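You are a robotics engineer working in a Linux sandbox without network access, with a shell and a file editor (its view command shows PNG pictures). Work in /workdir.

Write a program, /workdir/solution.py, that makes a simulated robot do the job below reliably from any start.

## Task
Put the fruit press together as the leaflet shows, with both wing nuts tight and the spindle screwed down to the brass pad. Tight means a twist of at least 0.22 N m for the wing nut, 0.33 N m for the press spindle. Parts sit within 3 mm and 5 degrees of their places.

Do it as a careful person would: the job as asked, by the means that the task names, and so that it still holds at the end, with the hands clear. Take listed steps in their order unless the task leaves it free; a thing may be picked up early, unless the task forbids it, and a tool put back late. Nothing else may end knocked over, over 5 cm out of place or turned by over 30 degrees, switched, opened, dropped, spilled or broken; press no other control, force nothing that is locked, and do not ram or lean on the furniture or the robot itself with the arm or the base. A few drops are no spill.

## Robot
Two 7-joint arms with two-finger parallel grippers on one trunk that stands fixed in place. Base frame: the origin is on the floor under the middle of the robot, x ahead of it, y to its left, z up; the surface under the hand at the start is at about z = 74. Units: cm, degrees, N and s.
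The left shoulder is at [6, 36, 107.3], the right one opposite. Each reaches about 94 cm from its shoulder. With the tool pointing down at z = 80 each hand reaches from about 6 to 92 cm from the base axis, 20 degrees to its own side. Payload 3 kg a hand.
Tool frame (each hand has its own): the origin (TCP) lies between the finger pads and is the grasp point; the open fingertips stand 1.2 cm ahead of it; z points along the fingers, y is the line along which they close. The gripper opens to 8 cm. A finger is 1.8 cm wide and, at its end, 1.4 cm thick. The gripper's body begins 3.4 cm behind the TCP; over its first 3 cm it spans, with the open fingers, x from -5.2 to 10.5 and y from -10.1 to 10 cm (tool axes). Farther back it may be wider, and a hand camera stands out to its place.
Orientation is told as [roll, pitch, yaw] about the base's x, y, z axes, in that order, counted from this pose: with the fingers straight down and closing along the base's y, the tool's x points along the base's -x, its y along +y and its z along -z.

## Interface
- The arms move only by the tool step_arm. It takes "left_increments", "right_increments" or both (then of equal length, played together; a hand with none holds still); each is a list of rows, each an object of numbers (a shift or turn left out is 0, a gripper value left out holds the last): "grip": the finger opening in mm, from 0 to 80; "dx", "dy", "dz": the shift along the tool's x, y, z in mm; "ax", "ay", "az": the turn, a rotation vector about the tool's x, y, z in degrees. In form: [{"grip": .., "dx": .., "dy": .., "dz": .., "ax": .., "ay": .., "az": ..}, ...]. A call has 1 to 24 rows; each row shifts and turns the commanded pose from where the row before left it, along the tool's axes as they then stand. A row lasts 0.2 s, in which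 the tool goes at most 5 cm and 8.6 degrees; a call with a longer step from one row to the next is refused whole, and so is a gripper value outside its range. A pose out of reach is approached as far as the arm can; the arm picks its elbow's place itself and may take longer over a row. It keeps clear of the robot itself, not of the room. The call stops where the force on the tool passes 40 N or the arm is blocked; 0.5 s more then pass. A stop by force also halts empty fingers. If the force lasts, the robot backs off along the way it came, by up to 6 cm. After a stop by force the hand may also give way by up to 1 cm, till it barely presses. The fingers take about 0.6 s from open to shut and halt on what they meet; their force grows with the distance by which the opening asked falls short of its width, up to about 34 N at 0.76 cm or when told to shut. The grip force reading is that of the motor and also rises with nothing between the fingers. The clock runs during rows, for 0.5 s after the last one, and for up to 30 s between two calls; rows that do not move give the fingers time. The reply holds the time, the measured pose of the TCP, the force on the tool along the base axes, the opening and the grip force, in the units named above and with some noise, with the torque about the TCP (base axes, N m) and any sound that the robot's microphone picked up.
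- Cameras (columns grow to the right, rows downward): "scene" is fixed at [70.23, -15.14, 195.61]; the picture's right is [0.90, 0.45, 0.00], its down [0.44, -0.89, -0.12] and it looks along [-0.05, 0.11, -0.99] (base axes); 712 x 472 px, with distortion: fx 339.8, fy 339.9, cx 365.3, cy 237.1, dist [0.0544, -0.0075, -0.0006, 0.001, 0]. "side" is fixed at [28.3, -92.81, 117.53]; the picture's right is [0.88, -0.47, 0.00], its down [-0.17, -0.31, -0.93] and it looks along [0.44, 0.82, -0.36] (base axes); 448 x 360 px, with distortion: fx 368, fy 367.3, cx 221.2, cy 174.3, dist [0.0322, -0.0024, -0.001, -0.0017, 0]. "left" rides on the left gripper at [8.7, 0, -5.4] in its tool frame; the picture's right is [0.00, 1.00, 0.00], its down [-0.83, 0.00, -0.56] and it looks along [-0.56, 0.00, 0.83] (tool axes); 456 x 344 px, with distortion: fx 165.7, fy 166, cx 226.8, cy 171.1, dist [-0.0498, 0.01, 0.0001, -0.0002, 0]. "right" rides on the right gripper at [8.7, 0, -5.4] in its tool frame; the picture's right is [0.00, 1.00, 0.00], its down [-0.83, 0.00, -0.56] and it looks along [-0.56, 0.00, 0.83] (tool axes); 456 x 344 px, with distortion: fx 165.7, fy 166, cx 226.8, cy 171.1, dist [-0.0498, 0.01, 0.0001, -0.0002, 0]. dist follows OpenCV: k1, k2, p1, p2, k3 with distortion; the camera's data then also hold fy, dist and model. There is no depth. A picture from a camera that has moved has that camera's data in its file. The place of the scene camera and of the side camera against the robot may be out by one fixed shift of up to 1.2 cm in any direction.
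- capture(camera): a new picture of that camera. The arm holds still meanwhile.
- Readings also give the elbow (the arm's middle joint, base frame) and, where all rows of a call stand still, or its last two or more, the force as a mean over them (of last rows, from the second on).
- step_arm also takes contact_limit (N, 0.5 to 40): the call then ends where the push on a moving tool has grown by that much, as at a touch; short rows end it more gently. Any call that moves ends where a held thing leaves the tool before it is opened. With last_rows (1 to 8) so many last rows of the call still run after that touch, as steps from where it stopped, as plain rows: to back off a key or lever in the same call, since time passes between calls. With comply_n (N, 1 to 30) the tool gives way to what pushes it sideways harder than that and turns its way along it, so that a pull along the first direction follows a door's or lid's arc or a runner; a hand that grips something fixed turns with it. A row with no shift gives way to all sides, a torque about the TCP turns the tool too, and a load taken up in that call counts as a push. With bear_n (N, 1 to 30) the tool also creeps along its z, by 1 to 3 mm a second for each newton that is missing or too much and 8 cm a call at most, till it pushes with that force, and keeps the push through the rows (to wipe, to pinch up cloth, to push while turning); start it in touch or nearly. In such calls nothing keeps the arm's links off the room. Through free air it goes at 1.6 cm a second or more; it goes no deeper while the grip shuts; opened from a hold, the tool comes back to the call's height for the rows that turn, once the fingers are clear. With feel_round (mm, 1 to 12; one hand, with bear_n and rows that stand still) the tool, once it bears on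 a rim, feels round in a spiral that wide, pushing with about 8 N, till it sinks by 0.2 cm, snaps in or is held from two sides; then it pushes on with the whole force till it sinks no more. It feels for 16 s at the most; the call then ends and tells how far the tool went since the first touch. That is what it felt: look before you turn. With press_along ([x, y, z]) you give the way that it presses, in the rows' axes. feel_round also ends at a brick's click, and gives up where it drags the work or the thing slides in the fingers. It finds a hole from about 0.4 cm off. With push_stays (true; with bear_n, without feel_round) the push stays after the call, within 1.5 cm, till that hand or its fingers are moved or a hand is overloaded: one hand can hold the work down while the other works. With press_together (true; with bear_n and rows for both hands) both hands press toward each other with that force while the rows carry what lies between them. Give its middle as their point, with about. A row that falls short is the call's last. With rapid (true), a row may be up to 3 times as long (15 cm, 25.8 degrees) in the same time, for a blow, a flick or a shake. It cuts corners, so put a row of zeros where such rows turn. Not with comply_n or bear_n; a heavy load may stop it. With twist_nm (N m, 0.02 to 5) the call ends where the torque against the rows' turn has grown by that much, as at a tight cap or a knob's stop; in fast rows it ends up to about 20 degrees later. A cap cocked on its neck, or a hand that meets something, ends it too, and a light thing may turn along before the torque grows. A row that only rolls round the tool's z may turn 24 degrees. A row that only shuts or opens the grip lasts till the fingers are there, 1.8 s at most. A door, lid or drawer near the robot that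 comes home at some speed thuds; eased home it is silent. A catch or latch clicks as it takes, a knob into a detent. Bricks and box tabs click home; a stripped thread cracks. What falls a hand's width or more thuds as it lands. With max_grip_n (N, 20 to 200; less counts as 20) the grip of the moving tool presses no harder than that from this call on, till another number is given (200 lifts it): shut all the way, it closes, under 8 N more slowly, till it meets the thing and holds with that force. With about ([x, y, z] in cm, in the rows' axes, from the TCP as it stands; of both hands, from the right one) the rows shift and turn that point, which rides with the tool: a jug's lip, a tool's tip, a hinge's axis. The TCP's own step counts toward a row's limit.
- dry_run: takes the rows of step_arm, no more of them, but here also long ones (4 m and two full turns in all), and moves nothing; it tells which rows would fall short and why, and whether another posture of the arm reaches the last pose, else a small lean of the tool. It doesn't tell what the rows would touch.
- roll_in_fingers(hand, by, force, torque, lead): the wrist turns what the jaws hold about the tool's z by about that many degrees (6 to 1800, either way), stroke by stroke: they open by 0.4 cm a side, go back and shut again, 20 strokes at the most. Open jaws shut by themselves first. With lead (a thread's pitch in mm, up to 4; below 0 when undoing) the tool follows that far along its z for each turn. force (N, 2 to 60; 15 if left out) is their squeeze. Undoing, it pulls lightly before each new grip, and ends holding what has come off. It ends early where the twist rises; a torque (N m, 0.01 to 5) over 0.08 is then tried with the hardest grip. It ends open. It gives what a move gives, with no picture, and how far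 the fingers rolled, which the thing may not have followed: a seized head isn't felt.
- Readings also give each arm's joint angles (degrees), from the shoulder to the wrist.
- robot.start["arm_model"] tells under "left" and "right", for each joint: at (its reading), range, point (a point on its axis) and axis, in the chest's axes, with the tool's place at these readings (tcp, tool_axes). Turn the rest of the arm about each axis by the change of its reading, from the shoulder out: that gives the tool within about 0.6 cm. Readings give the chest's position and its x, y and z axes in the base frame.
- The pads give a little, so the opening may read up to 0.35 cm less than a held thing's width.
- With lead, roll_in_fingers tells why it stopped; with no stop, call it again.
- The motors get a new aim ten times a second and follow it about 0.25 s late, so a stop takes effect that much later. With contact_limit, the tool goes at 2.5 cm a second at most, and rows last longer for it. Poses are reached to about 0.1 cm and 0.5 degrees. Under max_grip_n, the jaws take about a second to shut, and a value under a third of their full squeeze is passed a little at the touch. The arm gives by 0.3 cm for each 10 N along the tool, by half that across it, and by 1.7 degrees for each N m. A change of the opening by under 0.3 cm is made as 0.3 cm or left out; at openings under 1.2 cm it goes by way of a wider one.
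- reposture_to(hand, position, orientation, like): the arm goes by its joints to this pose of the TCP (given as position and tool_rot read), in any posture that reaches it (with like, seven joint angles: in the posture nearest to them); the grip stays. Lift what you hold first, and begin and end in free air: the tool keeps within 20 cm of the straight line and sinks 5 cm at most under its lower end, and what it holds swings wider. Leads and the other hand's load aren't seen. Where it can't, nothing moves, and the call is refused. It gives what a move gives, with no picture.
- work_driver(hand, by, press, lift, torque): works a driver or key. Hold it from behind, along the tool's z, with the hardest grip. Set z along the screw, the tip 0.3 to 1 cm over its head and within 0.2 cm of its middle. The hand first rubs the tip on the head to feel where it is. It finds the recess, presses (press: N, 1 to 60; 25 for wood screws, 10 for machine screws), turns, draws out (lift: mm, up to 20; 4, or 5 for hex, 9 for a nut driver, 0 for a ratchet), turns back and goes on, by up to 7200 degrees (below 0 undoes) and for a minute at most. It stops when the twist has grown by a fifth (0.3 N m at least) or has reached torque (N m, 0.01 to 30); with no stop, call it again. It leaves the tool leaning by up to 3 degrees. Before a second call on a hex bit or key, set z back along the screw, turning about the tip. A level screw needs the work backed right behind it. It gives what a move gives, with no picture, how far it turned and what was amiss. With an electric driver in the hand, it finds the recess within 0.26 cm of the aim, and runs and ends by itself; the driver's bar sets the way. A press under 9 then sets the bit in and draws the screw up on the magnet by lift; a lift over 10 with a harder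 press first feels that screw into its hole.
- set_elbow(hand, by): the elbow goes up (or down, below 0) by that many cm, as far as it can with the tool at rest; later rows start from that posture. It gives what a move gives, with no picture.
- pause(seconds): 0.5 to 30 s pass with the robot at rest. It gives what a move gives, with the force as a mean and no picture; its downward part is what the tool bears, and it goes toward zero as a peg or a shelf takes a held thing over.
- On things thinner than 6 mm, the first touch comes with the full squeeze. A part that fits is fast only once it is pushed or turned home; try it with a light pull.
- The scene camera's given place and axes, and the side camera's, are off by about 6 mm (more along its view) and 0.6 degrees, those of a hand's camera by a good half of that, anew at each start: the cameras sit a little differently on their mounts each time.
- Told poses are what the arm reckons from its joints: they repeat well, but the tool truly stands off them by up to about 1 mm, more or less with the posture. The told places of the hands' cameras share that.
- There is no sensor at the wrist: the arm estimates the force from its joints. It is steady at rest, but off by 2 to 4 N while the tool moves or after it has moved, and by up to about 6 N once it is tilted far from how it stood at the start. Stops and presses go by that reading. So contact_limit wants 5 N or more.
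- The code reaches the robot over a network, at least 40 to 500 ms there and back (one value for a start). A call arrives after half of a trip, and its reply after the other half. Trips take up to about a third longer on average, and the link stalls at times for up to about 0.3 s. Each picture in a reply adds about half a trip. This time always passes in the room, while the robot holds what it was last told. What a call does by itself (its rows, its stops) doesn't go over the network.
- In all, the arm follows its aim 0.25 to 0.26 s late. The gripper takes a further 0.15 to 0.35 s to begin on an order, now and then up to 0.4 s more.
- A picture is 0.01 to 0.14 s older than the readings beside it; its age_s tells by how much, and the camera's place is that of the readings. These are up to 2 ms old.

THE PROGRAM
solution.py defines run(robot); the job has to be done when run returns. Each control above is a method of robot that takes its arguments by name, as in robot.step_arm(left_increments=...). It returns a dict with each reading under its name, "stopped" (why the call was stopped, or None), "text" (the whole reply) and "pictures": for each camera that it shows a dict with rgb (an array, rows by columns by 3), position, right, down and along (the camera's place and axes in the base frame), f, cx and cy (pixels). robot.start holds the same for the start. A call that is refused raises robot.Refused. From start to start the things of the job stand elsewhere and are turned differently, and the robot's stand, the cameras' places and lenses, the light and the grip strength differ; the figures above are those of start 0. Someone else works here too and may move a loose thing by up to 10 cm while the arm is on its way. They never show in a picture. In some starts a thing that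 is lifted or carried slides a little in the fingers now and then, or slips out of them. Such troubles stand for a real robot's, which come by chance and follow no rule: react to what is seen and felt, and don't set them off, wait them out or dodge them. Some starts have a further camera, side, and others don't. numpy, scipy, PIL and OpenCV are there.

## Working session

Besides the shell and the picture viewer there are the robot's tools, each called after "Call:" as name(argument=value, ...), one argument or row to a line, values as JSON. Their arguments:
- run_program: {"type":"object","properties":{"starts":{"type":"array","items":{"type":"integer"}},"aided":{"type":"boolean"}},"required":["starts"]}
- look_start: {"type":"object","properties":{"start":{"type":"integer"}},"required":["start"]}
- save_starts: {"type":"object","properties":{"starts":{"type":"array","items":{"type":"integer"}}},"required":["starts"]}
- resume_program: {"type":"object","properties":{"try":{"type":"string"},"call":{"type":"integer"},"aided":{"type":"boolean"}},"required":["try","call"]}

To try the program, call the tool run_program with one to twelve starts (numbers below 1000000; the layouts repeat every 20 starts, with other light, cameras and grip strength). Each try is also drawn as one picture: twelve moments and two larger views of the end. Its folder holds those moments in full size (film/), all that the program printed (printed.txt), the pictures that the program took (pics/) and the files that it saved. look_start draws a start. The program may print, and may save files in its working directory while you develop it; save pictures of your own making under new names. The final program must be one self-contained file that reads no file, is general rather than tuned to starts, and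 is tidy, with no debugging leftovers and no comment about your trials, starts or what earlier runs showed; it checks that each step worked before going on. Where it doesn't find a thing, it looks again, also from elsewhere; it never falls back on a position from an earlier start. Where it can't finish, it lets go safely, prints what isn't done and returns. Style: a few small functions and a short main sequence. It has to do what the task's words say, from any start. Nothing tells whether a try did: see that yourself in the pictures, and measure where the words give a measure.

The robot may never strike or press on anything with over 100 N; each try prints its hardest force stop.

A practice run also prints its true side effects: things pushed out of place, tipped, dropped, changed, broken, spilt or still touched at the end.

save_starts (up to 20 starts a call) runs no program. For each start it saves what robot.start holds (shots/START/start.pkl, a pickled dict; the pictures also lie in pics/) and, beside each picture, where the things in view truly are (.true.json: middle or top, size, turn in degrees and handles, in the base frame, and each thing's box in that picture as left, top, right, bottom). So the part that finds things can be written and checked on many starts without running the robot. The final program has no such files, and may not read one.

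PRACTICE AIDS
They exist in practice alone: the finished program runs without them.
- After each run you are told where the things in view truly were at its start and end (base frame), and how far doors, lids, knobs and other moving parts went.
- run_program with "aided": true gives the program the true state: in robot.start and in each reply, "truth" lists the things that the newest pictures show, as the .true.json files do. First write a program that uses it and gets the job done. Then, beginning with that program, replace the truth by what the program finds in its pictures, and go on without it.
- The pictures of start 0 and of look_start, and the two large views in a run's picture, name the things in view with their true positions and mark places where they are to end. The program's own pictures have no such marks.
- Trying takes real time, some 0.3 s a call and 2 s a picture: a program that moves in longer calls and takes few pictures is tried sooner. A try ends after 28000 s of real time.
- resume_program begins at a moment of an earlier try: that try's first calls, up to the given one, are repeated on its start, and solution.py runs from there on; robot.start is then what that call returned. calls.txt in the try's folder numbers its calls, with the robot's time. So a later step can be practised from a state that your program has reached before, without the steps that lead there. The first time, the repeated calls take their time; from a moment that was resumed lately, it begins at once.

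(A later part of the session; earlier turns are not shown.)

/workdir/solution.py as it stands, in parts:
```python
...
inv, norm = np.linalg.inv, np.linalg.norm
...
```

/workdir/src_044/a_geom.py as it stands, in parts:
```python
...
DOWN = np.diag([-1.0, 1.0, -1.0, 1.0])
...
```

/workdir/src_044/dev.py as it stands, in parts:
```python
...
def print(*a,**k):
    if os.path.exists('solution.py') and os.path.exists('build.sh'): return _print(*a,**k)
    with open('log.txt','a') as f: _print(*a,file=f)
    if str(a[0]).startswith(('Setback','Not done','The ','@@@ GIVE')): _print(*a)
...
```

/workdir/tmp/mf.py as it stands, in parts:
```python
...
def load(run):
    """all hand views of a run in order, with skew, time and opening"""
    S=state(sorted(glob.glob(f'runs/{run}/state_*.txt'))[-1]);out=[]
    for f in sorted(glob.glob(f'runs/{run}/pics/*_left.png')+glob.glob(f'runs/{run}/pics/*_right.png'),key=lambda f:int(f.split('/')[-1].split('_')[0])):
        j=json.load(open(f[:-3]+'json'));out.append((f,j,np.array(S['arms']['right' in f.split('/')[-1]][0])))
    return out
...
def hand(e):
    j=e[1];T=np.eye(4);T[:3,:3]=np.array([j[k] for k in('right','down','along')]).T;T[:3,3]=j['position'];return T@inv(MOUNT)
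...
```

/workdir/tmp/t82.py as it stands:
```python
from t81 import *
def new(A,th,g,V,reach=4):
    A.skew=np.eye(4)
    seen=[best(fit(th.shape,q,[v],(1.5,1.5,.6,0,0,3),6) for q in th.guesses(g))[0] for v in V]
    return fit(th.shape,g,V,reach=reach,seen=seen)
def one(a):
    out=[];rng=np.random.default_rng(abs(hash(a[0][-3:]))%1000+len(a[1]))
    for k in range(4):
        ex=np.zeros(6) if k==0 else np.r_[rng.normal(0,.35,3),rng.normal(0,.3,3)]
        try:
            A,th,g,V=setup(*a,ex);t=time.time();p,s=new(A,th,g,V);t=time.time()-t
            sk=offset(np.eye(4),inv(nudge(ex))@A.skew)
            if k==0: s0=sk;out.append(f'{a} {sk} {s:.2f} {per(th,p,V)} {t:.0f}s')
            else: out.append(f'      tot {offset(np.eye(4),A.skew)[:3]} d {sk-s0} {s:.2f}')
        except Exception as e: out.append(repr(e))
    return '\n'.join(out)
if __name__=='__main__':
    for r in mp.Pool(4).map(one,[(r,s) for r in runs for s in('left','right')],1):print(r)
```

Call:
run_program(
  starts=[330,317,318,319,303,300,304,305,308,309,327,331],
)

```text
start 330: the program ran to its end; ended at 1444 s after 875 calls; force stops 0; side effects: none; picture: runs/045_start330/film.png
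truly, at the start (base frame, cm): press pan middle [60.3, -5.0, 82.9], turned -91.0 degrees; socket ring middle [67.6, 21.1, 75.0], turned 101.0 degrees; oak stave middle [47.4, 41.5, 79.6], turned -88.0 degrees; oak stave middle [47.6, 36.9, 79.6], turned -88.0 degrees; oak stave middle [47.8, 32.3, 79.6], turned -88.0 degrees; oak stave middle [48.0, 27.7, 79.6], turned -88.0 degrees; oak stave middle [48.1, 23.1, 79.6], turned -88.0 degrees; oak stave middle [48.3, 18.5, 79.6], turned -88.0 degrees; oak stave middle [53.4, 41.7, 79.6], turned -88.0 degrees; oak stave middle [53.6, 37.1, 79.6], turned -88.0 degrees; oak stave middle [53.8, 32.5, 79.6], turned -88.0 degrees; oak stave middle [54.0, 27.9, 79.6], turned -88.0 degrees; oak stave middle [54.1, 23.3, 79.6], turned -88.0 degrees; oak stave middle [54.3, 18.7, 79.6], turned -88.0 degrees; top hoop middle [71.5, -29.7, 74.7], turned 168.0 degrees; beech ram middle [66.5, -55.5, 79.4], turned 170.0 degrees
truly, at the end (base frame, cm): press pan middle [60.3, -4.9, 82.9], turned -91.0 degrees; socket ring middle [61.5, -4.9, 78.0], turned 89.0 degrees; oak stave middle [55.8, -3.3, 82.4], turned -105.0 degrees; oak stave middle [55.7, -6.4, 82.4], turned -75.0 degrees; oak stave middle [57.2, -9.1, 82.4], turned -46.0 degrees; oak stave middle [59.9, -10.7, 82.4], turned -15.0 degrees; oak stave middle [63.0, -10.7, 82.4], turned 15.0 degrees; oak stave middle [65.8, -9.2, 82.4], turned -136.0 degrees; oak stave middle [57.4, -0.6, 82.4], turned 44.0 degrees; oak stave middle [60.0, 0.9, 82.4], turned -166.0 degrees; oak stave middle [63.1, 0.9, 82.4], turned -15.0 degrees; oak stave middle [65.8, -0.7, 82.4], turned -46.0 degrees; oak stave middle [67.3, -3.4, 82.4], turned -76.0 degrees; oak stave middle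 [67.3, -6.5, 82.4], turned -106.0 degrees; top hoop middle [61.6, -4.8, 86.9], turned -162.0 degrees; beech ram middle [61.5, -5.0, 82.4], turned -175.0 degrees
The nut is tight at 0.68 N m, after 6.2 turns.
The nut is tight at 0.73 N m, after 6.1 turns.
The spindle is tight at 0.63 N m, after 4.0 turns.
The press is together.

start 317: the program ran to its end; ended at 1551 s after 856 calls; force stops 0; side effects: none; picture: runs/045_start317/film.png
truly, at the start (base frame, cm): press pan middle [63.0, -4.0, 82.9], turned -75.0 degrees; socket ring middle [63.9, 30.1, 75.0], turned 94.0 degrees; oak stave middle [41.5, 41.8, 79.6], turned -86.0 degrees; oak stave middle [41.8, 37.3, 79.6], turned -86.0 degrees; oak stave middle [42.2, 32.7, 79.6], turned -86.0 degrees; oak stave middle [42.5, 28.1, 79.6], turned -86.0 degrees; oak stave middle [42.9, 23.5, 79.6], turned -86.0 degrees; oak stave middle [43.2, 18.9, 79.6], turned -86.0 degrees; oak stave middle [47.4, 42.3, 79.6], turned -86.0 degrees; oak stave middle [47.8, 37.7, 79.6], turned -86.0 degrees; oak stave middle [48.1, 33.1, 79.6], turned -86.0 degrees; oak stave middle [48.5, 28.6, 79.6], turned -86.0 degrees; oak stave middle [48.9, 24.0, 79.6], turned -86.0 degrees; oak stave middle [49.2, 19.4, 79.6], turned -86.0 degrees; top hoop middle [72.2, -29.2, 74.7], turned 179.0 degrees; beech ram middle [76.0, -46.8, 79.4], turned 2.0 degrees
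truly, at the end (base frame, cm): press pan middle [62.9, -3.8, 82.9], turned -75.0 degrees; socket ring middle [64.0, -3.5, 78.0], turned 105.0 degrees; oak stave middle [61.0, 1.7, 82.4], turned 30.0 degrees; oak stave middle [63.9, 2.5, 82.4], turned 0.0 degrees; oak stave middle [67.0, 1.7, 82.4], turned -30.0 degrees; oak stave middle [69.1, -0.5, 82.4], turned -60.0 degrees; oak stave middle [70.0, -3.5, 82.4], turned -90.0 degrees; oak stave middle [69.1, -6.4, 82.4], turned -120.0 degrees; oak stave middle [58.8, -0.5, 82.4], turned -120.0 degrees; oak stave middle [58.0, -3.5, 82.4], turned -90.0 degrees; oak stave middle [58.8, -6.5, 82.4], turned -60.0 degrees; oak stave middle [61.0, -8.6, 82.4], turned -30.0 degrees; oak stave middle [63.9, -9.5, 82.4], turned 0.0 degrees; oak stave middle [67.0, -8.7, 82.4], turned 30.0 degrees; top hoop middle [64.0, -3.4, 86.9], turned -167.0 degrees; beech ram middle [64.0, -3.6, 82.4], turned 32.0 degrees
Setback with the pad: the pad is not where it was.
The nut is tight at 0.66 N m, after 6.2 turns.
The nut is tight at 0.77 N m, after 6.1 turns.
The spindle is tight at 1.01 N m, after 4.2 turns.
The press is together.

start 318: the program ran to its end; ended at 1937 s after 1108 calls; force stops 0; side effects: none; picture: runs/045_start318/film.png
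truly, at the start (base frame, cm): press pan middle [58.0, 2.1, 82.9], turned -3.0 degrees; socket ring middle [71.9, 29.4, 75.0], turned 22.0 degrees; oak stave middle [49.6, 47.8, 79.6], turned -94.0 degrees; oak stave middle [49.2, 43.2, 79.6], turned -94.0 degrees; oak stave middle [48.9, 38.6, 79.6], turned -94.0 degrees; oak stave middle [48.6, 34.0, 79.6], turned -94.0 degrees; oak stave middle [48.2, 29.5, 79.6], turned -94.0 degrees; oak stave middle [47.9, 24.9, 79.6], turned -94.0 degrees; oak stave middle [55.5, 47.4, 79.6], turned -94.0 degrees; oak stave middle [55.2, 42.8, 79.6], turned -94.0 degrees; oak stave middle [54.9, 38.2, 79.6], turned -94.0 degrees; oak stave middle [54.6, 33.6, 79.6], turned -94.0 degrees; oak stave middle [54.2, 29.0, 79.6], turned -94.0 degrees; oak stave middle [53.9, 24.4, 79.6], turned -94.0 degrees; top hoop middle [68.5, -21.3, 74.7], turned -92.0 degrees; beech ram middle [78.7, -38.3, 79.4], turned -102.0 degrees
truly, at the end (base frame, cm): press pan middle [58.0, 1.9, 82.9], turned -3.0 degrees; socket ring middle [58.0, 3.1, 78.0], turned -3.0 degrees; oak stave middle [52.3, 5.0, 82.4], turned -108.0 degrees; oak stave middle [52.1, 1.9, 82.4], turned -78.0 degrees; oak stave middle [53.5, -0.9, 82.4], turned -48.0 degrees; oak stave middle [56.2, -2.5, 82.4], turned -18.0 degrees; oak stave middle [59.2, -2.7, 82.4], turned 12.0 degrees; oak stave middle [62.0, -1.3, 82.4], turned 43.0 degrees; oak stave middle [54.0, 7.6, 82.4], turned 42.0 degrees; oak stave middle [56.7, 9.0, 82.4], turned 12.0 degrees; oak stave middle [59.8, 8.8, 82.4], turned -18.0 degrees; oak stave middle [62.4, 7.1, 82.4], turned -48.0 degrees; oak stave middle [63.8, 4.4, 82.4], turned -78.0 degrees; oak stave middle [63.7, 1.3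, 82.4], turned -108.0 degrees; top hoop middle [57.9, 3.2, 86.9], turned -34.0 degrees; beech ram middle [58.1, 3.1, 82.4], turned -15.0 degrees
Setback with the staves: the stave has slipped out of the fingers.
Setback with the staves: the stave has slipped out of the fingers.
Setback with the pad: the pad is not where it was.
The nut is tight at 0.63 N m, after 6.2 turns.
The nut is tight at 0.81 N m, after 6.1 turns.
Setback with the spindle: the spindle does not lie in the fingers as it did.
Setback with picking up the spindle: no way to pick up the fallen spindle.
Setback with picking up the spindle: the fingers missed the spindle.
Setback with the spindle: the spindle has slipped out of the fingers.
The spindle is tight at 0.72 N m, after 4.3 turns.
The press is together.

start 319: the program ran to its end; ended at 1457 s after 866 calls; force stops 2, the hardest at 40 N; side effects: none; picture: runs/045_start319/film.png
truly, at the start (base frame, cm): press pan middle [51.3, -3.1, 82.9], turned -82.0 degrees; socket ring middle [64.7, 29.4, 75.0], turned 69.0 degrees; oak stave middle [43.4, 41.9, 79.6], turned -102.0 degrees; oak stave middle [42.5, 37.4, 79.6], turned -102.0 degrees; oak stave middle [41.6, 32.9, 79.6], turned -102.0 degrees; oak stave middle [40.6, 28.3, 79.6], turned -102.0 degrees; oak stave middle [39.7, 23.8, 79.6], turned -102.0 degrees; oak stave middle [38.7, 19.3, 79.6], turned -102.0 degrees; oak stave middle [49.3, 40.6, 79.6], turned -102.0 degrees; oak stave middle [48.4, 36.1, 79.6], turned -102.0 degrees; oak stave middle [47.4, 31.6, 79.6], turned -102.0 degrees; oak stave middle [46.5, 27.1, 79.6], turned -102.0 degrees; oak stave middle [45.6, 22.6, 79.6], turned -102.0 degrees; oak stave middle [44.6, 18.1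, 79.6], turned -102.0 degrees; top hoop middle [67.2, -28.6, 74.7], turned -93.0 degrees; beech ram middle [66.4, -51.3, 79.4], turned 88.0 degrees
truly, at the end (base frame, cm): press pan middle [51.2, -3.0, 82.9], turned -82.0 degrees; socket ring middle [52.4, -2.8, 78.0], turned 98.0 degrees; oak stave middle [47.7, 0.8, 82.4], turned -127.0 degrees; oak stave middle [46.5, -2.0, 82.4], turned -97.0 degrees; oak stave middle [46.9, -5.1, 82.4], turned -67.0 degrees; oak stave middle [48.8, -7.5, 82.4], turned -37.0 degrees; oak stave middle [51.6, -8.7, 82.4], turned -7.0 degrees; oak stave middle [54.7, -8.3, 82.4], turned 23.0 degrees; oak stave middle [50.1, 2.7, 82.4], turned 23.0 degrees; oak stave middle [53.2, 3.1, 82.4], turned -7.0 degrees; oak stave middle [56.0, 1.9, 82.4], turned -37.0 degrees; oak stave middle [57.9, -0.5, 82.4], turned -67.0 degrees; oak stave middle [58.3, -3.6, 82.4], turned -97.0 degrees; oak stave middle [57.2, -6.4, 82.4], turned -127.0 degrees; top hoop middle [52.4, -2.8, 86.9], turned -72.0 degrees; beech ram middle [52.4, -3.1, 82.4], turned 111.0 degrees
The nut is tight at 0.66 N m, after 6.1 turns.
The nut is tight at 0.74 N m, after 6.8 turns.
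The spindle is tight at 0.72 N m, after 4.0 turns.
The press is together.

start 303: the program ran to its end; ended at 2088 s after 1035 calls; force stops 0; side effects: none; picture: runs/045_start303/film.png
truly, at the start (base frame, cm): press pan middle [73.7, 0.0, 82.9], turned -95.0 degrees; socket ring middle [92.2, 35.8, 75.0], turned 134.0 degrees; oak stave middle [57.9, 45.1, 79.6], turned -86.0 degrees; oak stave middle [58.2, 40.5, 79.6], turned -86.0 degrees; oak stave middle [58.5, 35.9, 79.6], turned -86.0 degrees; oak stave middle [58.8, 31.3, 79.6], turned -86.0 degrees; oak stave middle [59.1, 26.7, 79.6], turned -86.0 degrees; oak stave middle [59.4, 22.1, 79.6], turned -86.0 degrees; oak stave middle [63.9, 45.5, 79.6], turned -86.0 degrees; oak stave middle [64.2, 40.9, 79.6], turned -86.0 degrees; oak stave middle [64.5, 36.3, 79.6], turned -86.0 degrees; oak stave middle [64.8, 31.7, 79.6], turned -86.0 degrees; oak stave middle [65.1, 27.1, 79.6], turned -86.0 degrees; oak stave middle [65.4, 22.5, 79.6], turned -86.0 degrees; top hoop middle [86.8, -22.5, 74.7], turned -90.0 degrees; beech ram middle [85.3, -45.5, 79.4], turned -165.0 degrees
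truly, at the end (base frame, cm): press pan middle [73.8, 0.0, 82.9], turned -96.0 degrees; socket ring middle [74.8, -0.1, 78.0], turned 84.0 degrees; oak stave middle [71.1, 4.6, 82.4], turned 39.0 degrees; oak stave middle [73.9, 5.8, 82.4], turned 9.0 degrees; oak stave middle [77.0, 5.5, 82.4], turned -21.0 degrees; oak stave middle [79.5, 3.7, 82.4], turned -51.0 degrees; oak stave middle [80.7, 0.9, 82.4], turned 99.0 degrees; oak stave middle [80.4, -2.3, 82.4], turned -111.0 degrees; oak stave middle [69.2, 2.0, 82.4], turned -111.0 degrees; oak stave middle [68.9, -1.0, 82.4], turned -81.0 degrees; oak stave middle [70.2, -3.9, 82.4], turned -51.0 degrees; oak stave middle [72.7, -5.7, 82.4], turned -21.0 degrees; oak stave middle [75.8, -6.1, 82.4], turned -171.0 degrees; oak stave middle [78.6, -4.8, 82.4], turned -141.0 degrees; top hoop middle [74.8, -0.1, 86.9], turned -112.0 degrees; beech ram middle [74.9, -0.1, 82.4], turned -155.0 degrees
Setback with the staves: the stave has slipped out of the fingers.
The nut is tight at 0.72 N m, after 6.2 turns.
The nut is tight at 0.78 N m, after 6.0 turns.
Setback with the spindle: the spindle has slipped out of the fingers.
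The spindle is tight at 0.92 N m, after 4.0 turns.
The press is together.

start 300: the program ran to its end; ended at 2159 s after 1106 calls; force stops 0; side effects: none; picture: runs/045_start300/film.png
truly, at the start (base frame, cm): press pan middle [72.9, 1.4, 82.9], turned -93.0 degrees; socket ring middle [85.6, 43.7, 75.0], turned 129.0 degrees; oak stave middle [58.5, 44.2, 79.6], turned -92.0 degrees; oak stave middle [58.3, 39.6, 79.6], turned -92.0 degrees; oak stave middle [58.1, 35.0, 79.6], turned -92.0 degrees; oak stave middle [57.9, 30.4, 79.6], turned -92.0 degrees; oak stave middle [57.8, 25.8, 79.6], turned -92.0 degrees; oak stave middle [57.6, 21.2, 79.6], turned -92.0 degrees; oak stave middle [64.5, 44.0, 79.6], turned -92.0 degrees; oak stave middle [64.3, 39.4, 79.6], turned -92.0 degrees; oak stave middle [64.1, 34.8, 79.6], turned -92.0 degrees; oak stave middle [63.9, 30.2, 79.6], turned -92.0 degrees; oak stave middle [63.7, 25.6, 79.6], turned -92.0 degrees; oak stave middle [63.6, 21.0, 79.6], turned -92.0 degrees; top hoop middle [89.1, -27.4, 74.7], turned 139.0 degrees; beech ram middle [79.2, -49.2, 79.4], turned -119.0 degrees
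truly, at the end (base frame, cm): press pan middle [72.9, 1.4, 82.9], turned -94.0 degrees; socket ring middle [74.0, 1.4, 78.0], turned 86.0 degrees; oak stave middle [68.2, 3.3, 82.4], turned -108.0 degrees; oak stave middle [68.1, 0.2, 82.4], turned -79.0 degrees; oak stave middle [69.5, -2.5, 82.4], turned -49.0 degrees; oak stave middle [72.0, -4.3, 82.4], turned -18.0 degrees; oak stave middle [75.1, -4.5, 82.4], turned -169.0 degrees; oak stave middle [77.9, -3.1, 82.4], turned -139.0 degrees; oak stave middle [70.0, 5.9, 82.4], turned 41.0 degrees; oak stave middle [72.7, 7.2, 82.4], turned 12.0 degrees; oak stave middle [75.8, 7.1, 82.4], turned -19.0 degrees; oak stave middle [78.5, 5.4, 82.4], turned -48.0 degrees; oak stave middle [79.8, 2.6, 82.4], turned -79.0 degrees; oak stave middle [79.7, -0.5, 82.4], turned -109.0 degrees; top hoop middle [74.1, 1.4, 86.9], turned 119.0 degrees; beech ram middle [74.1, 1.2, 82.4], turned -16.0 degrees
Setback with the wing nuts: the nut is not to be seen in its place.
The nut is tight at 0.72 N m, after 6.1 turns.
The nut is tight at 0.75 N m, after 6.2 turns.
The spindle is tight at 1.17 N m, after 4.0 turns.
The press is together.

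start 304: the program ran to its end; ended at 1402 s after 875 calls; force stops 0; side effects: none; picture: runs/045_start304/film.png
truly, at the start (base frame, cm): press pan middle [61.8, 1.8, 82.9], turned -94.0 degrees; socket ring middle [65.1, 43.1, 75.0], turned -11.0 degrees; oak stave middle [37.4, 43.1, 79.6], turned -89.0 degrees; oak stave middle [37.5, 38.5, 79.6], turned -89.0 degrees; oak stave middle [37.5, 33.9, 79.6], turned -89.0 degrees; oak stave middle [37.6, 29.3, 79.6], turned -89.0 degrees; oak stave middle [37.7, 24.7, 79.6], turned -89.0 degrees; oak stave middle [37.8, 20.1, 79.6], turned -89.0 degrees; oak stave middle [43.4, 43.2, 79.6], turned -89.0 degrees; oak stave middle [43.5, 38.6, 79.6], turned -89.0 degrees; oak stave middle [43.5, 34.0, 79.6], turned -89.0 degrees; oak stave middle [43.6, 29.4, 79.6], turned -89.0 degrees; oak stave middle [43.7, 24.8, 79.6], turned -89.0 degrees; oak stave middle [43.8, 20.2, 79.6], turned -89.0 degrees; top hoop middle [67.3, -22.2, 74.7], turned 162.0 degrees; beech ram middle [63.9, -38.5, 79.4], turned -177.0 degrees
truly, at the end (base frame, cm): press pan middle [61.8, 1.8, 82.9], turned -94.0 degrees; socket ring middle [62.9, 1.8, 78.0], turned -95.0 degrees; oak stave middle [59.1, 6.4, 82.4], turned 41.0 degrees; oak stave middle [61.8, 7.7, 82.4], turned 10.0 degrees; oak stave middle [64.9, 7.5, 82.4], turned -20.0 degrees; oak stave middle [67.5, 5.7, 82.4], turned -49.0 degrees; oak stave middle [68.8, 2.9, 82.4], turned -79.0 degrees; oak stave middle [68.6, -0.2, 82.4], turned -110.0 degrees; oak stave middle [57.3, 3.8, 82.4], turned -110.0 degrees; oak stave middle [57.0, 0.7, 82.4], turned -80.0 degrees; oak stave middle [58.3, -2.1, 82.4], turned -50.0 degrees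; oak stave middle [60.9, -3.8, 82.4], turned -20.0 degrees; oak stave middle [64.0, -4.1, 82.4], turned 10.0 degrees; oak stave middle [66.8, -2.8, 82.4], turned 41.0 degrees; top hoop middle [63.0, 1.9, 86.9], turned -173.0 degrees; beech ram middle [63.0, 1.7, 82.4], turned -178.0 degrees
Setback with the ram: the ram is not where it was.
The nut is tight at 0.81 N m, after 6.1 turns.
The nut is tight at 0.84 N m, after 6.1 turns.
The spindle is tight at 0.71 N m, after 4.0 turns.
The press is together.

start 305: the program ran to its end; ended at 1447 s after 869 calls; force stops 0; side effects: none; picture: runs/045_start305/film.png
truly, at the start (base frame, cm): press pan middle [62.2, -5.1, 82.9], turned -89.0 degrees; socket ring middle [73.1, 16.5, 75.0], turned 1.0 degrees; oak stave middle [49.0, 40.2, 79.6], turned -86.0 degrees; oak stave middle [49.3, 35.6, 79.6], turned -86.0 degrees; oak stave middle [49.6, 31.1, 79.6], turned -86.0 degrees; oak stave middle [49.8, 26.5, 79.6], turned -86.0 degrees; oak stave middle [50.1, 21.9, 79.6], turned -86.0 degrees; oak stave middle [50.4, 17.3, 79.6], turned -86.0 degrees; oak stave middle [55.0, 40.6, 79.6], turned -86.0 degrees; oak stave middle [55.2, 36.0, 79.6], turned -86.0 degrees; oak stave middle [55.5, 31.4, 79.6], turned -86.0 degrees; oak stave middle [55.8, 26.9, 79.6], turned -86.0 degrees; oak stave middle [56.1, 22.3, 79.6], turned -86.0 degrees; oak stave middle [56.4, 17.7, 79.6], turned -86.0 degrees; top hoop middle [78.0, -27.7, 74.7], turned -79.0 degrees; beech ram middle [71.5, -43.8, 79.4], turned -92.0 degrees
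truly, at the end (base frame, cm): press pan middle [62.2, -5.1, 82.9], turned -89.0 degrees; socket ring middle [63.4, -5.0, 78.0], turned -89.0 degrees; oak stave middle [57.6, -3.6, 82.4], turned -104.0 degrees; oak stave middle [57.7, -6.7, 82.4], turned -74.0 degrees; oak stave middle [59.2, -9.3, 82.4], turned -44.0 degrees; oak stave middle [61.9, -10.8, 82.4], turned -14.0 degrees; oak stave middle [65.0, -10.8, 82.4], turned 16.0 degrees; oak stave middle [67.7, -9.2, 82.4], turned -134.0 degrees; oak stave middle [59.1, -0.8, 82.4], turned 46.0 degrees; oak stave middle [61.7, 0.8, 82.4], turned 16.0 degrees; oak stave middle [64.9, 0.8, 82.4], turned -14.0 degrees; oak stave middle [67.6, -0.7, 82.4], turned -44.0 degrees; oak stave middle [69.2, -3.4, 82.4], turned -74.0 degrees; oak stave middle [69.2, -6.5, 82.4], turned -104.0 degrees; top hoop middle [63.5, -5.0, 86.9], turned -35.0 degrees; beech ram middle [63.5, -5.0, 82.4], turned -92.0 degrees
The nut is tight at 0.84 N m, after 6.2 turns.
The nut is tight at 0.72 N m, after 6.1 turns.
The spindle is tight at 0.73 N m, after 4.0 turns.
The press is together.

start 308: the program ran to its end; ended at 1423 s after 880 calls; force stops 0; side effects: none; picture: runs/045_start308/film.png
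truly, at the start (base frame, cm): press pan middle [60.5, -4.8, 82.9], turned -90.0 degrees; socket ring middle [71.8, 19.3, 75.0], turned -172.0 degrees; oak stave middle [49.7, 34.5, 79.6], turned -91.0 degrees; oak stave middle [49.6, 29.9, 79.6], turned -91.0 degrees; oak stave middle [49.5, 25.3, 79.6], turned -91.0 degrees; oak stave middle [49.5, 20.7, 79.6], turned -91.0 degrees; oak stave middle [49.4, 16.1, 79.6], turned -91.0 degrees; oak stave middle [49.3, 11.5, 79.6], turned -91.0 degrees; oak stave middle [55.7, 34.4, 79.6], turned -91.0 degrees; oak stave middle [55.6, 29.8, 79.6], turned -91.0 degrees; oak stave middle [55.5, 25.2, 79.6], turned -91.0 degrees; oak stave middle [55.5, 20.6, 79.6], turned -91.0 degrees; oak stave middle [55.4, 16.0, 79.6], turned -91.0 degrees; oak stave middle [55.3, 11.4, 79.6], turned -91.0 degrees; top hoop middle [78.2, -37.3, 74.7], turned 1.0 degrees; beech ram middle [78.1, -54.8, 79.4], turned -71.0 degrees
truly, at the end (base frame, cm): press pan middle [60.5, -4.7, 82.9], turned -90.0 degrees; socket ring middle [61.6, -4.7, 78.0], turned 90.0 degrees; oak stave middle [57.3, -0.4, 82.4], turned 45.0 degrees; oak stave middle [60.0, 1.2, 82.4], turned 15.0 degrees; oak stave middle [63.2, 1.1, 82.4], turned -14.0 degrees; oak stave middle [65.9, -0.4, 82.4], turned -45.0 degrees; oak stave middle [67.4, -3.1, 82.4], turned -75.0 degrees; oak stave middle [67.4, -6.2, 82.4], turned -105.0 degrees; oak stave middle [55.8, -3.1, 82.4], turned -104.0 degrees; oak stave middle [55.8, -6.2, 82.4], turned -75.0 degrees; oak stave middle [57.4, -8.9, 82.4], turned -45.0 degrees; oak stave middle [60.1, -10.4, 82.4], turned -15.0 degrees; oak stave middle [63.2, -10.4, 82.4], turned 15.0 degrees; oak stave middle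 [65.9, -8.8, 82.4], turned -135.0 degrees; top hoop middle [61.7, -4.6, 86.9], turned 31.0 degrees; beech ram middle [61.6, -4.7, 82.4], turned -56.0 degrees
Setback with the check of the left camera: the views of the ring do not agree.
The nut is tight at 0.71 N m, after 6.1 turns.
The nut is tight at 0.65 N m, after 6.8 turns.
The spindle is tight at 1.15 N m, after 4.1 turns.
The press is together.

start 309: the program ran to its end; ended at 1756 s after 960 calls; force stops 0; side effects: none; picture: runs/045_start309/film.png
truly, at the start (base frame, cm): press pan middle [67.9, -10.2, 82.9], turned -86.0 degrees; socket ring middle [75.6, 22.9, 75.0], turned 104.0 degrees; oak stave middle [49.7, 38.0, 79.6], turned -94.0 degrees; oak stave middle [49.4, 33.4, 79.6], turned -94.0 degrees; oak stave middle [49.1, 28.8, 79.6], turned -94.0 degrees; oak stave middle [48.8, 24.2, 79.6], turned -94.0 degrees; oak stave middle [48.5, 19.6, 79.6], turned -94.0 degrees; oak stave middle [48.2, 15.0, 79.6], turned -94.0 degrees; oak stave middle [55.7, 37.6, 79.6], turned -94.0 degrees; oak stave middle [55.4, 33.0, 79.6], turned -94.0 degrees; oak stave middle [55.1, 28.4, 79.6], turned -94.0 degrees; oak stave middle [54.8, 23.8, 79.6], turned -94.0 degrees; oak stave middle [54.5, 19.2, 79.6], turned -94.0 degrees; oak stave middle [54.2, 14.6, 79.6], turned -94.0 degrees; top hoop middle [70.4, -31.9, 74.7], turned 180.0 degrees; beech ram middle [79.0, -51.5, 79.4], turned -48.0 degrees
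truly, at the end (base frame, cm): press pan middle [68.0, -10.3, 82.9], turned -86.0 degrees; socket ring middle [69.1, -10.1, 78.0], turned 94.0 degrees; oak stave middle [64.5, -6.2, 82.4], turned 49.0 degrees; oak stave middle [67.1, -4.5, 82.4], turned 19.0 degrees; oak stave middle [70.2, -4.2, 82.4], turned -11.0 degrees; oak stave middle [73.0, -5.6, 82.4], turned -41.0 degrees; oak stave middle [74.7, -8.2, 82.4], turned -71.0 degrees; oak stave middle [75.0, -11.3, 82.4], turned -101.0 degrees; oak stave middle [63.2, -8.9, 82.4], turned -101.0 degrees; oak stave middle [63.4, -12.0, 82.4], turned -71.0 degrees; oak stave middle [65.1, -14.6, 82.4], turned -41.0 degrees; oak stave middle [67.9, -16.0, 82.4], turned 169.0 degrees; oak stave middle [71.0, -15.8, 82.4], turned -161.0 degrees; oak stave middle [73.6, -14.1, 82.4], turned -131.0 degrees; top hoop middle [69.1, -10.2, 86.9], turned -146.0 degrees; beech ram middle [69.0, -10.2, 82.4], turned -30.0 degrees
Setback with the check of the left camera: the views of the ring do not agree.
The nut is tight at 0.75 N m, after 6.2 turns.
The nut is tight at 1.04 N m, after 6.2 turns.
The spindle is tight at 0.61 N m, after 4.6 turns.
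The press is together.

start 327: the program ran to its end; ended at 1575 s after 909 calls; force stops 0; side effects: none; picture: runs/045_start327/film.png
truly, at the start (base frame, cm): press pan middle [57.5, 6.1, 82.9], turned 84.0 degrees; socket ring middle [60.8, 36.4, 75.0], turned 32.0 degrees; oak stave middle [38.2, 49.6, 79.6], turned -94.0 degrees; oak stave middle [37.8, 45.0, 79.6], turned -94.0 degrees; oak stave middle [37.5, 40.4, 79.6], turned -94.0 degrees; oak stave middle [37.2, 35.8, 79.6], turned -94.0 degrees; oak stave middle [36.9, 31.2, 79.6], turned -94.0 degrees; oak stave middle [36.5, 26.6, 79.6], turned -94.0 degrees; oak stave middle [44.2, 49.1, 79.6], turned -94.0 degrees; oak stave middle [43.8, 44.6, 79.6], turned -94.0 degrees; oak stave middle [43.5, 40.0, 79.6], turned -94.0 degrees; oak stave middle [43.2, 35.4, 79.6], turned -94.0 degrees; oak stave middle [42.8, 30.8, 79.6], turned -94.0 degrees; oak stave middle [42.5, 26.2, 79.6], turned -94.0 degrees; top hoop middle [62.0, -17.0, 74.7], turned -90.0 degrees; beech ram middle [74.0, -40.9, 79.4], turned 91.0 degrees
truly, at the end (base frame, cm): press pan middle [57.5, 6.1, 82.9], turned 84.0 degrees; socket ring middle [56.3, 6.2, 78.0], turned -96.0 degrees; oak stave middle [50.7, 8.3, 82.4], turned -111.0 degrees; oak stave middle [50.4, 5.3, 82.4], turned -81.0 degrees; oak stave middle [51.7, 2.4, 82.4], turned -51.0 degrees; oak stave middle [54.2, 0.7, 82.4], turned 159.0 degrees; oak stave middle [57.3, 0.4, 82.4], turned 9.0 degrees; oak stave middle [60.1, 1.6, 82.4], turned 39.0 degrees; oak stave middle [52.5, 10.9, 82.4], turned 39.0 degrees; oak stave middle [55.4, 12.1, 82.4], turned -171.0 degrees; oak stave middle [58.4, 11.8, 82.4],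 turned -21.0 degrees; oak stave middle [61.0, 10.0, 82.4], turned -51.0 degrees; oak stave middle [62.2, 7.2, 82.4], turned -81.0 degrees; oak stave middle [62.0, 4.2, 82.4], turned -110.0 degrees; top hoop middle [56.4, 6.2, 86.9], turned -63.0 degrees; beech ram middle [56.5, 6.1, 82.4], turned 177.0 degrees
Setback with the hoop: the hoop is not where it was.
The nut is tight at 0.90 N m, after 6.1 turns.
The nut is tight at 0.70 N m, after 6.3 turns.
The spindle is tight at 0.63 N m, after 4.0 turns.
The press is together.

start 331: the program ran to its end; ended at 1527 s after 918 calls; force stops 0; side effects: none; picture: runs/045_start331/film.png
truly, at the start (base frame, cm): press pan middle [59.8, -4.1, 82.9], turned 95.0 degrees; socket ring middle [65.0, 30.0, 75.0], turned 177.0 degrees; oak stave middle [44.4, 38.0, 79.6], turned -90.0 degrees; oak stave middle [44.4, 33.4, 79.6], turned -90.0 degrees; oak stave middle [44.4, 28.8, 79.6], turned -90.0 degrees; oak stave middle [44.5, 24.2, 79.6], turned -90.0 degrees; oak stave middle [44.5, 19.6, 79.6], turned -90.0 degrees; oak stave middle [44.5, 15.0, 79.6], turned -90.0 degrees; oak stave middle [50.4, 38.0, 79.6], turned -90.0 degrees; oak stave middle [50.4, 33.4, 79.6], turned -90.0 degrees; oak stave middle [50.4, 28.8, 79.6], turned -90.0 degrees; oak stave middle [50.5, 24.2, 79.6], turned -90.0 degrees; oak stave middle [50.5, 19.6, 79.6], turned -90.0 degrees; oak stave middle [50.5, 15.0, 79.6], turned -90.0 degrees; top hoop middle [67.0, -27.0, 74.7], turned -90.0 degrees; beech ram middle [65.0, -41.4, 79.4], turned -99.0 degrees
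truly, at the end (base frame, cm): press pan middle [59.8, -4.1, 82.9], turned 95.0 degrees; socket ring middle [58.6, -4.1, 78.0], turned 95.0 degrees; oak stave middle [52.7, -3.0, 82.4], turned -100.0 degrees; oak stave middle [52.9, -6.1, 82.4], turned -70.0 degrees; oak stave middle [54.7, -8.7, 82.4], turned -40.0 degrees; oak stave middle [57.5, -10.0, 82.4], turned -10.0 degrees; oak stave middle [60.5, -9.7, 82.4], turned 20.0 degrees; oak stave middle [63.2, -8.0, 82.4], turned -130.0 degrees; oak stave middle [54.0, -0.2, 82.4], turned 50.0 degrees; oak stave middle [56.5, 1.5, 82.4], turned 20.0 degrees; oak stave middle [59.6, 1.8, 82.4], turned -10.0 degrees; oak stave middle [62.4, 0.5, 82.4], turned -40.0 degrees; oak stave middle [64.2, -2.0, 82.4], turned -70.0 degrees; oak stave middle [64.5, -5.1, 82.4], turned -100.0 degrees; top hoop middle [58.6, -4.1, 86.9], turned -54.0 degrees; beech ram middle [58.7, -4.3, 82.4], turned -4.0 degrees
Setback with the hoop: the hoop is not where it was.
The nut is tight at 0.84 N m, after 6.1 turns.
The nut is tight at 0.59 N m, after 6.2 turns.
The spindle is tight at 0.66 N m, after 4.4 turns.
The press is together.
```

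```bash
cd /workdir && cmp solution.py final_044.py && cmp solution.py runs/045_start319/solution.py; ls runs/045_start319 runs/045_start319/film; python3 - <<'E'
import numpy as np
D={330:((60.3,-4.9,-91),(61.5,-4.9),(61.6,-4.8),(61.5,-5.0)),317:((62.9,-3.8,-75),(64,-3.5),(64,-3.4),(64,-3.6)),318:((58,1.9,-3),(58,3.1),(57.9,3.2),(58.1,3.1)),
319:((51.2,-3,-82),(52.4,-2.8),(52.4,-2.8),(52.4,-3.1)),303:((73.8,0,-96),(74.8,-.1),(74.8,-.1),(74.9,-.1)),300:((72.9,1.4,-94),(74,1.4),(74.1,1.4),(74.1,1.2)),
304:((61.8,1.8,-94),(62.9,1.8),(63,1.9),(63,1.7)),305:((62.2,-5.1,-89),(63.4,-5),(63.5,-5),(63.5,-5)),308:((60.5,-4.7,-90),(61.6,-4.7),(61.7,-4.6),(61.6,-4.7)),
309:((68,-10.3,-86),(69.1,-10.1),(69.1,-10.2),(69,-10.2)),327:((57.5,6.1,84),(56.3,6.2),(56.4,6.2),(56.5,6.1)),331:((59.8,-4.1,95),(58.6,-4.1),(58.6,-4.1),(58.7,-4.3))}
for s,(p,r,h,m) in D.items():
    a=np.radians(p[2]);c=np.array(p[:2])+1.15*np.array([-np.sin(a),np.cos(a)])
    print(s,[round(10*np.linalg.norm(np.array(x)-c),1) for x in (r,h,m)],'ram-ring',round(10*np.linalg.norm(np.subtract(m,r)),1))
E
grep -n -i "stop" runs/045_start319/calls.txt | grep -iv "contact\|twist" | head; head -5 runs/045_start319/calls.txt | cut -c1-300
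```

```text
runs/045_start319:
calls.txt
film
film.png
pics
printed.txt
solution.py

runs/045_start319/film:
00_0s.png
01_52s.png
02_106s.png
03_159s.png
04_231s.png
05_361s.png
06_496s.png
07_754s.png
08_881s.png
09_1033s.png
10_1278s.png
11_1457s.png
330 [np.float64(0.5), np.float64(1.9), np.float64(0.9)] ram-ring 1.0
317 [np.float64(0.1), np.float64(1.0), np.float64(1.0)] ram-ring 1.0
318 [np.float64(0.8), np.float64(2.2), np.float64(0.7)] ram-ring 1.0
319 [np.float64(0.7), np.float64(0.7), np.float64(2.7)] ram-ring 3.0
303 [np.float64(1.5), np.float64(1.5), np.float64(0.5)] ram-ring 1.0
300 [np.float64(0.9), np.float64(1.0), np.float64(1.3)] ram-ring 2.2
304 [np.float64(0.9), np.float64(1.9), np.float64(0.6)] ram-ring 1.4
305 [np.float64(0.9), np.float64(1.7), np.float64(1.7)] ram-ring 1.0
308 [np.float64(0.5), np.float64(1.1), np.float64(0.5)] ram-ring 0.0
309 [np.float64(1.3), np.float64(0.5), np.float64(1.5)] ram-ring 1.4
327 [np.float64(0.6), np.float64(0.5), np.float64(1.9)] ram-ring 2.2
331 [np.float64(1.1), np.float64(1.1), np.float64(1.1)] ram-ring 2.2
1 3.1 s step_arm
2 5.5 s step_arm
3 6.4 s step_arm
4 6.6 s capture
5 8.8 s step_arm
```

View /workdir/runs/045_start319/film.png

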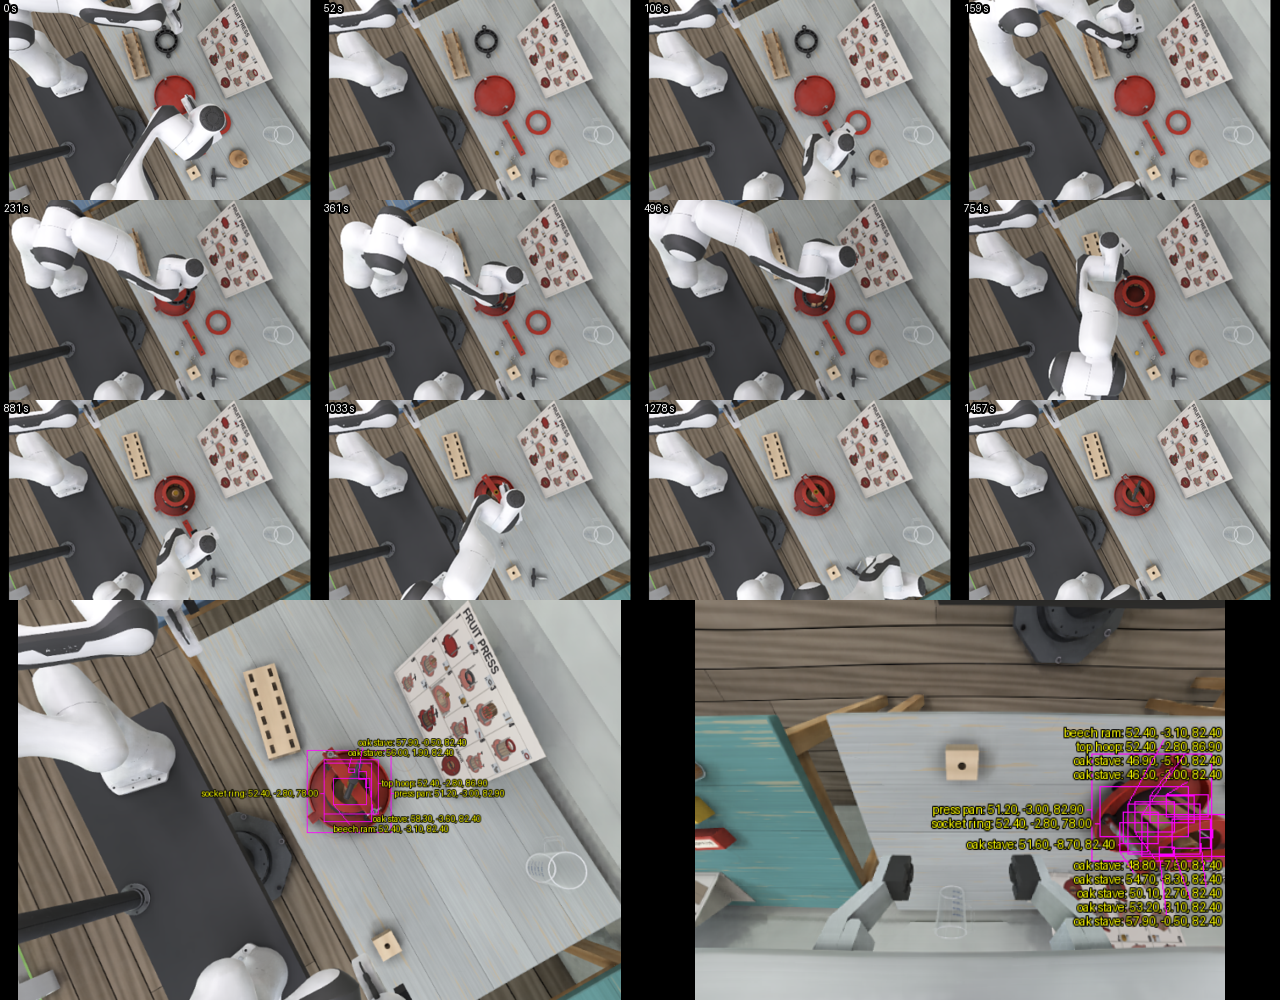

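```bash
cd /workdir && cat > tmp/t86.py <<'E'
from t82 import *
import re
def timed2(run):
    T=[(int(l.split()[0]),float(l.split()[1])) for l in open(f'runs/{run}/calls.txt') if 'capture' in l]
    fs=sorted(glob.glob(f'runs/{run}/pics/*_left.png')+glob.glob(f'runs/{run}/pics/*_right.png'),key=lambda f:int(f.split('/')[-1].split('_')[0]))[2:]
    return [(t,(f,json.load(open(f[:-3]+'json')),np.eye(4))) for t,f in zip(T,fs)]
if __name__=='__main__':
    run=sys.argv[1]
    for t,e in timed2(run):
        if t[1]>float(sys.argv[2]): print(t,e[0].split('/')[-1],six(hand(e)@DOWN))
E
python3 tmp/t86.py 045_start319 700; python3 - <<'E'
import cv2,glob,numpy as np
ims=[]
for s in (330,317,318,319,303,300,304,305,308,309,327,331):
    im=cv2.imread(sorted(glob.glob(f'/workdir/runs/045_start{s}/film/*.png'))[-1]);im=cv2.resize(im,(452,300),interpolation=cv2.INTER_AREA)
    cv2.putText(im,str(s),(4,18),0,.6,(0,255,255),2);ims.append(im)
cv2.imwrite('/workdir/tmp/a.png',np.vstack([np.hstack(ims[k:k+4]) for k in (0,4,8)]))
E
```

```text
(473, 702.3) 519_right.png [ 70.14 -28.31  84.51  -0.16  29.9    6.59]
(478, 708.9) 524_right.png [ 61.92 -25.65  84.46  -0.17   0.28  59.89]
(481, 711.7) 527_right.png [ 61.93 -25.77  78.42  -0.14  -0.16  59.89]
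(488, 723.2) 535_right.png [46.22 -2.25 94.73 -0.18 -0.16 82.9 ]
(491, 727.0) 538_right.png [46.43 -2.15 89.2   0.   -0.09 82.46]
(498, 736.3) 545_right.png [46.45 -2.13 92.12 -0.09 -0.16 82.43]
(502, 743.6) 549_right.png [ 69.37 -51.93  88.3   -0.24  29.84 -14.23]
(505, 750.1) 552_right.png [54.09 -3.57 94.86 -0.05  0.16 86.46]
(509, 754.5) 557_right.png [ 49.22  14.45  94.83  -0.11  -0.06 102.81]
(513, 759.3) 561_right.png [51.61  5.52 94.9  -0.03  0.3  95.77]
(518, 774.7) 566_right.png [ 66.45 -51.45  93.06   0.03  -0.01  29.9 ]
(521, 777.5) 569_right.png [ 66.38 -51.48  87.05   0.01   0.    29.91]
(529, 791.8) 577_right.png [ 52.39  -3.16 103.36   0.13   0.26  52.42]
(532, 795.3) 581_right.png [52.29 -3.07 98.36  0.21 -0.19 52.95]
(536, 800.1) 585_right.png [52.27 -3.16 97.33  0.19 -0.22 52.45]
(540, 808.2) 589_right.png [52.28 -3.12 89.46  0.2  -0.19 52.44]
(543, 811.1) 592_right.png [52.33 -3.04 89.41  0.17 -0.21 52.45]
(550, 820.6) 599_right.png [52.28 -3.02 91.56 -0.01 -0.25 52.49]
(554, 827.1) 603_right.png [ 40.85 -32.07  84.36   0.12  30.08   6.95]
(559, 837.6) 609_right.png [ 37.68 -32.25  85.13  -0.19  -0.25  45.16]
(562, 840.4) 612_right.png [ 37.7  -32.4   79.14  -0.12  -0.1   45.13]
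(569, 852.6) 619_right.png [52.45 -3.17 94.37 -0.32 -0.08 82.56]
(572, 855.5) 622_right.png [52.44 -3.13 90.2  -0.33 -0.1  82.58]
(579, 863.4) 629_right.png [52.36 -3.11 93.67 -0.33 -0.09 82.6 ]
(582, 866.0) 632_right.png [54.14 -3.63 94.8   0.22 -0.02 86.53]
(586, 870.3) 636_right.png [ 49.24  14.4   94.86   0.27  -0.03 102.91]
(590, 875.3) 640_right.png [51.65  5.52 94.94 -0.01 -0.09 95.48]
(595, 881.8) 646_right.png [ 50.39 -29.48  84.48  -0.16  -0.04  89.47]
(598, 884.6) 649_right.png [ 50.43 -29.48  78.42  -0.15  -0.03  89.44]
(605, 896.3) 656_right.png [52.44 -3.11 94.6  -0.13  0.06 97.09]
(608, 899.7) 659_right.png [52.57 -3.2  93.54 -0.12  0.04 97.09]
(612, 904.6) 663_right.png [52.49 -3.14 92.51 -0.1   0.06 97.16]
(617, 911.8) 668_right.png [52.47 -3.14 95.18 -0.16  0.07 97.38]
(621, 919.7) 672_right.png [ 48.15 -39.35  79.49  -0.07  29.9   -4.6 ]
(626, 926.2) 677_right.png [ 44.37 -39.08  84.5   -0.14   0.16  23.36]
(629, 929.2) 681_right.png [ 44.31 -39.05  78.44  -0.14   0.17  23.34]
(638, 944.9) 690_right.png [  53.61  -12.21   94.17    0.1    -0.14 -148.33]
(685, 1068.3) 739_right.png [ 46.45 -28.35  87.03  -0.22  29.9   10.71]
(690, 1076.5) 744_right.png [ 42.89 -28.92  84.43   0.17   0.02  61.48]
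(693, 1079.3) 747_right.png [ 42.9  -29.    78.44  -0.31   0.07  61.95]
(702, 1094.9) 757_right.png [  51.17    6.03   94.13    0.17    0.07 -132.24]
(705, 1097.3) 760_right.png [  51.32    5.83   94.13    0.14    0.08 -132.24]
(751, 1232.8) 808_right.png [ 52.3  -54.52  84.44  -0.25  29.99 -22.14]
(755, 1238.4) 812_right.png [ 46.34 -49.77  88.02  -0.5  -10.11 -51.65]
(758, 1245.3) 815_right.png [ 43.69 -46.32  84.47   0.09  30.12 -15.06]
(763, 1253.4) 820_right.png [ 52.92 -56.08  84.41   0.09   5.   -32.94]
(766, 1256.2) 823_right.png [ 52.85 -56.02  78.33   0.1    5.02 -32.95]
(774, 1267.2) 831_right.png [ 55.12 -49.39  77.37  -0.05   4.95  29.73]
(781, 1279.1) 839_right.png [ 54.46 -52.83  84.49   0.04  30.15 -19.24]
(784, 1283.3) 842_right.png [ 48.23 -48.31  88.03   0.04 -10.1  -49.09]
(789, 1292.8) 847_right.png [ 53.44 -50.26  84.61  -0.37 -19.97  30.27]
(792, 1295.7) 850_right.png [ 53.44 -50.27  78.54  -0.14 -20.23  29.1 ]
(799, 1306.6) 857_right.png [ 46.51 -42.19  85.42  -0.59  64.69  29.45]
(802, 1309.6) 860_right.png [ 41.03 -45.26  83.99  -0.62  64.87  30.61]
(805, 1313.1) 863_right.png [ 41.01 -45.38  82.86  -0.73  64.85  24.34]
(809, 1317.7) 867_right.png [ 40.99 -45.4   81.82  -0.76  64.83  24.34]
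(814, 1325.0) 872_right.png [ 44.64 -43.66  81.24  -0.79  64.84  24.3 ]
(820, 1333.6) 878_right.png [ 40.53 -45.58  91.45  -0.12  -0.22 -58.99]
(823, 1336.4) 881_right.png [ 40.53 -45.79  85.44  -0.19  -0.21 -58.46]
(832, 1355.9) 891_right.png [  52.38   -3.35   99.3     0.01    0.06 -139.98]
(835, 1359.2) 894_right.png [  52.37   -3.01   99.26   -0.02    0.07 -139.97]
```

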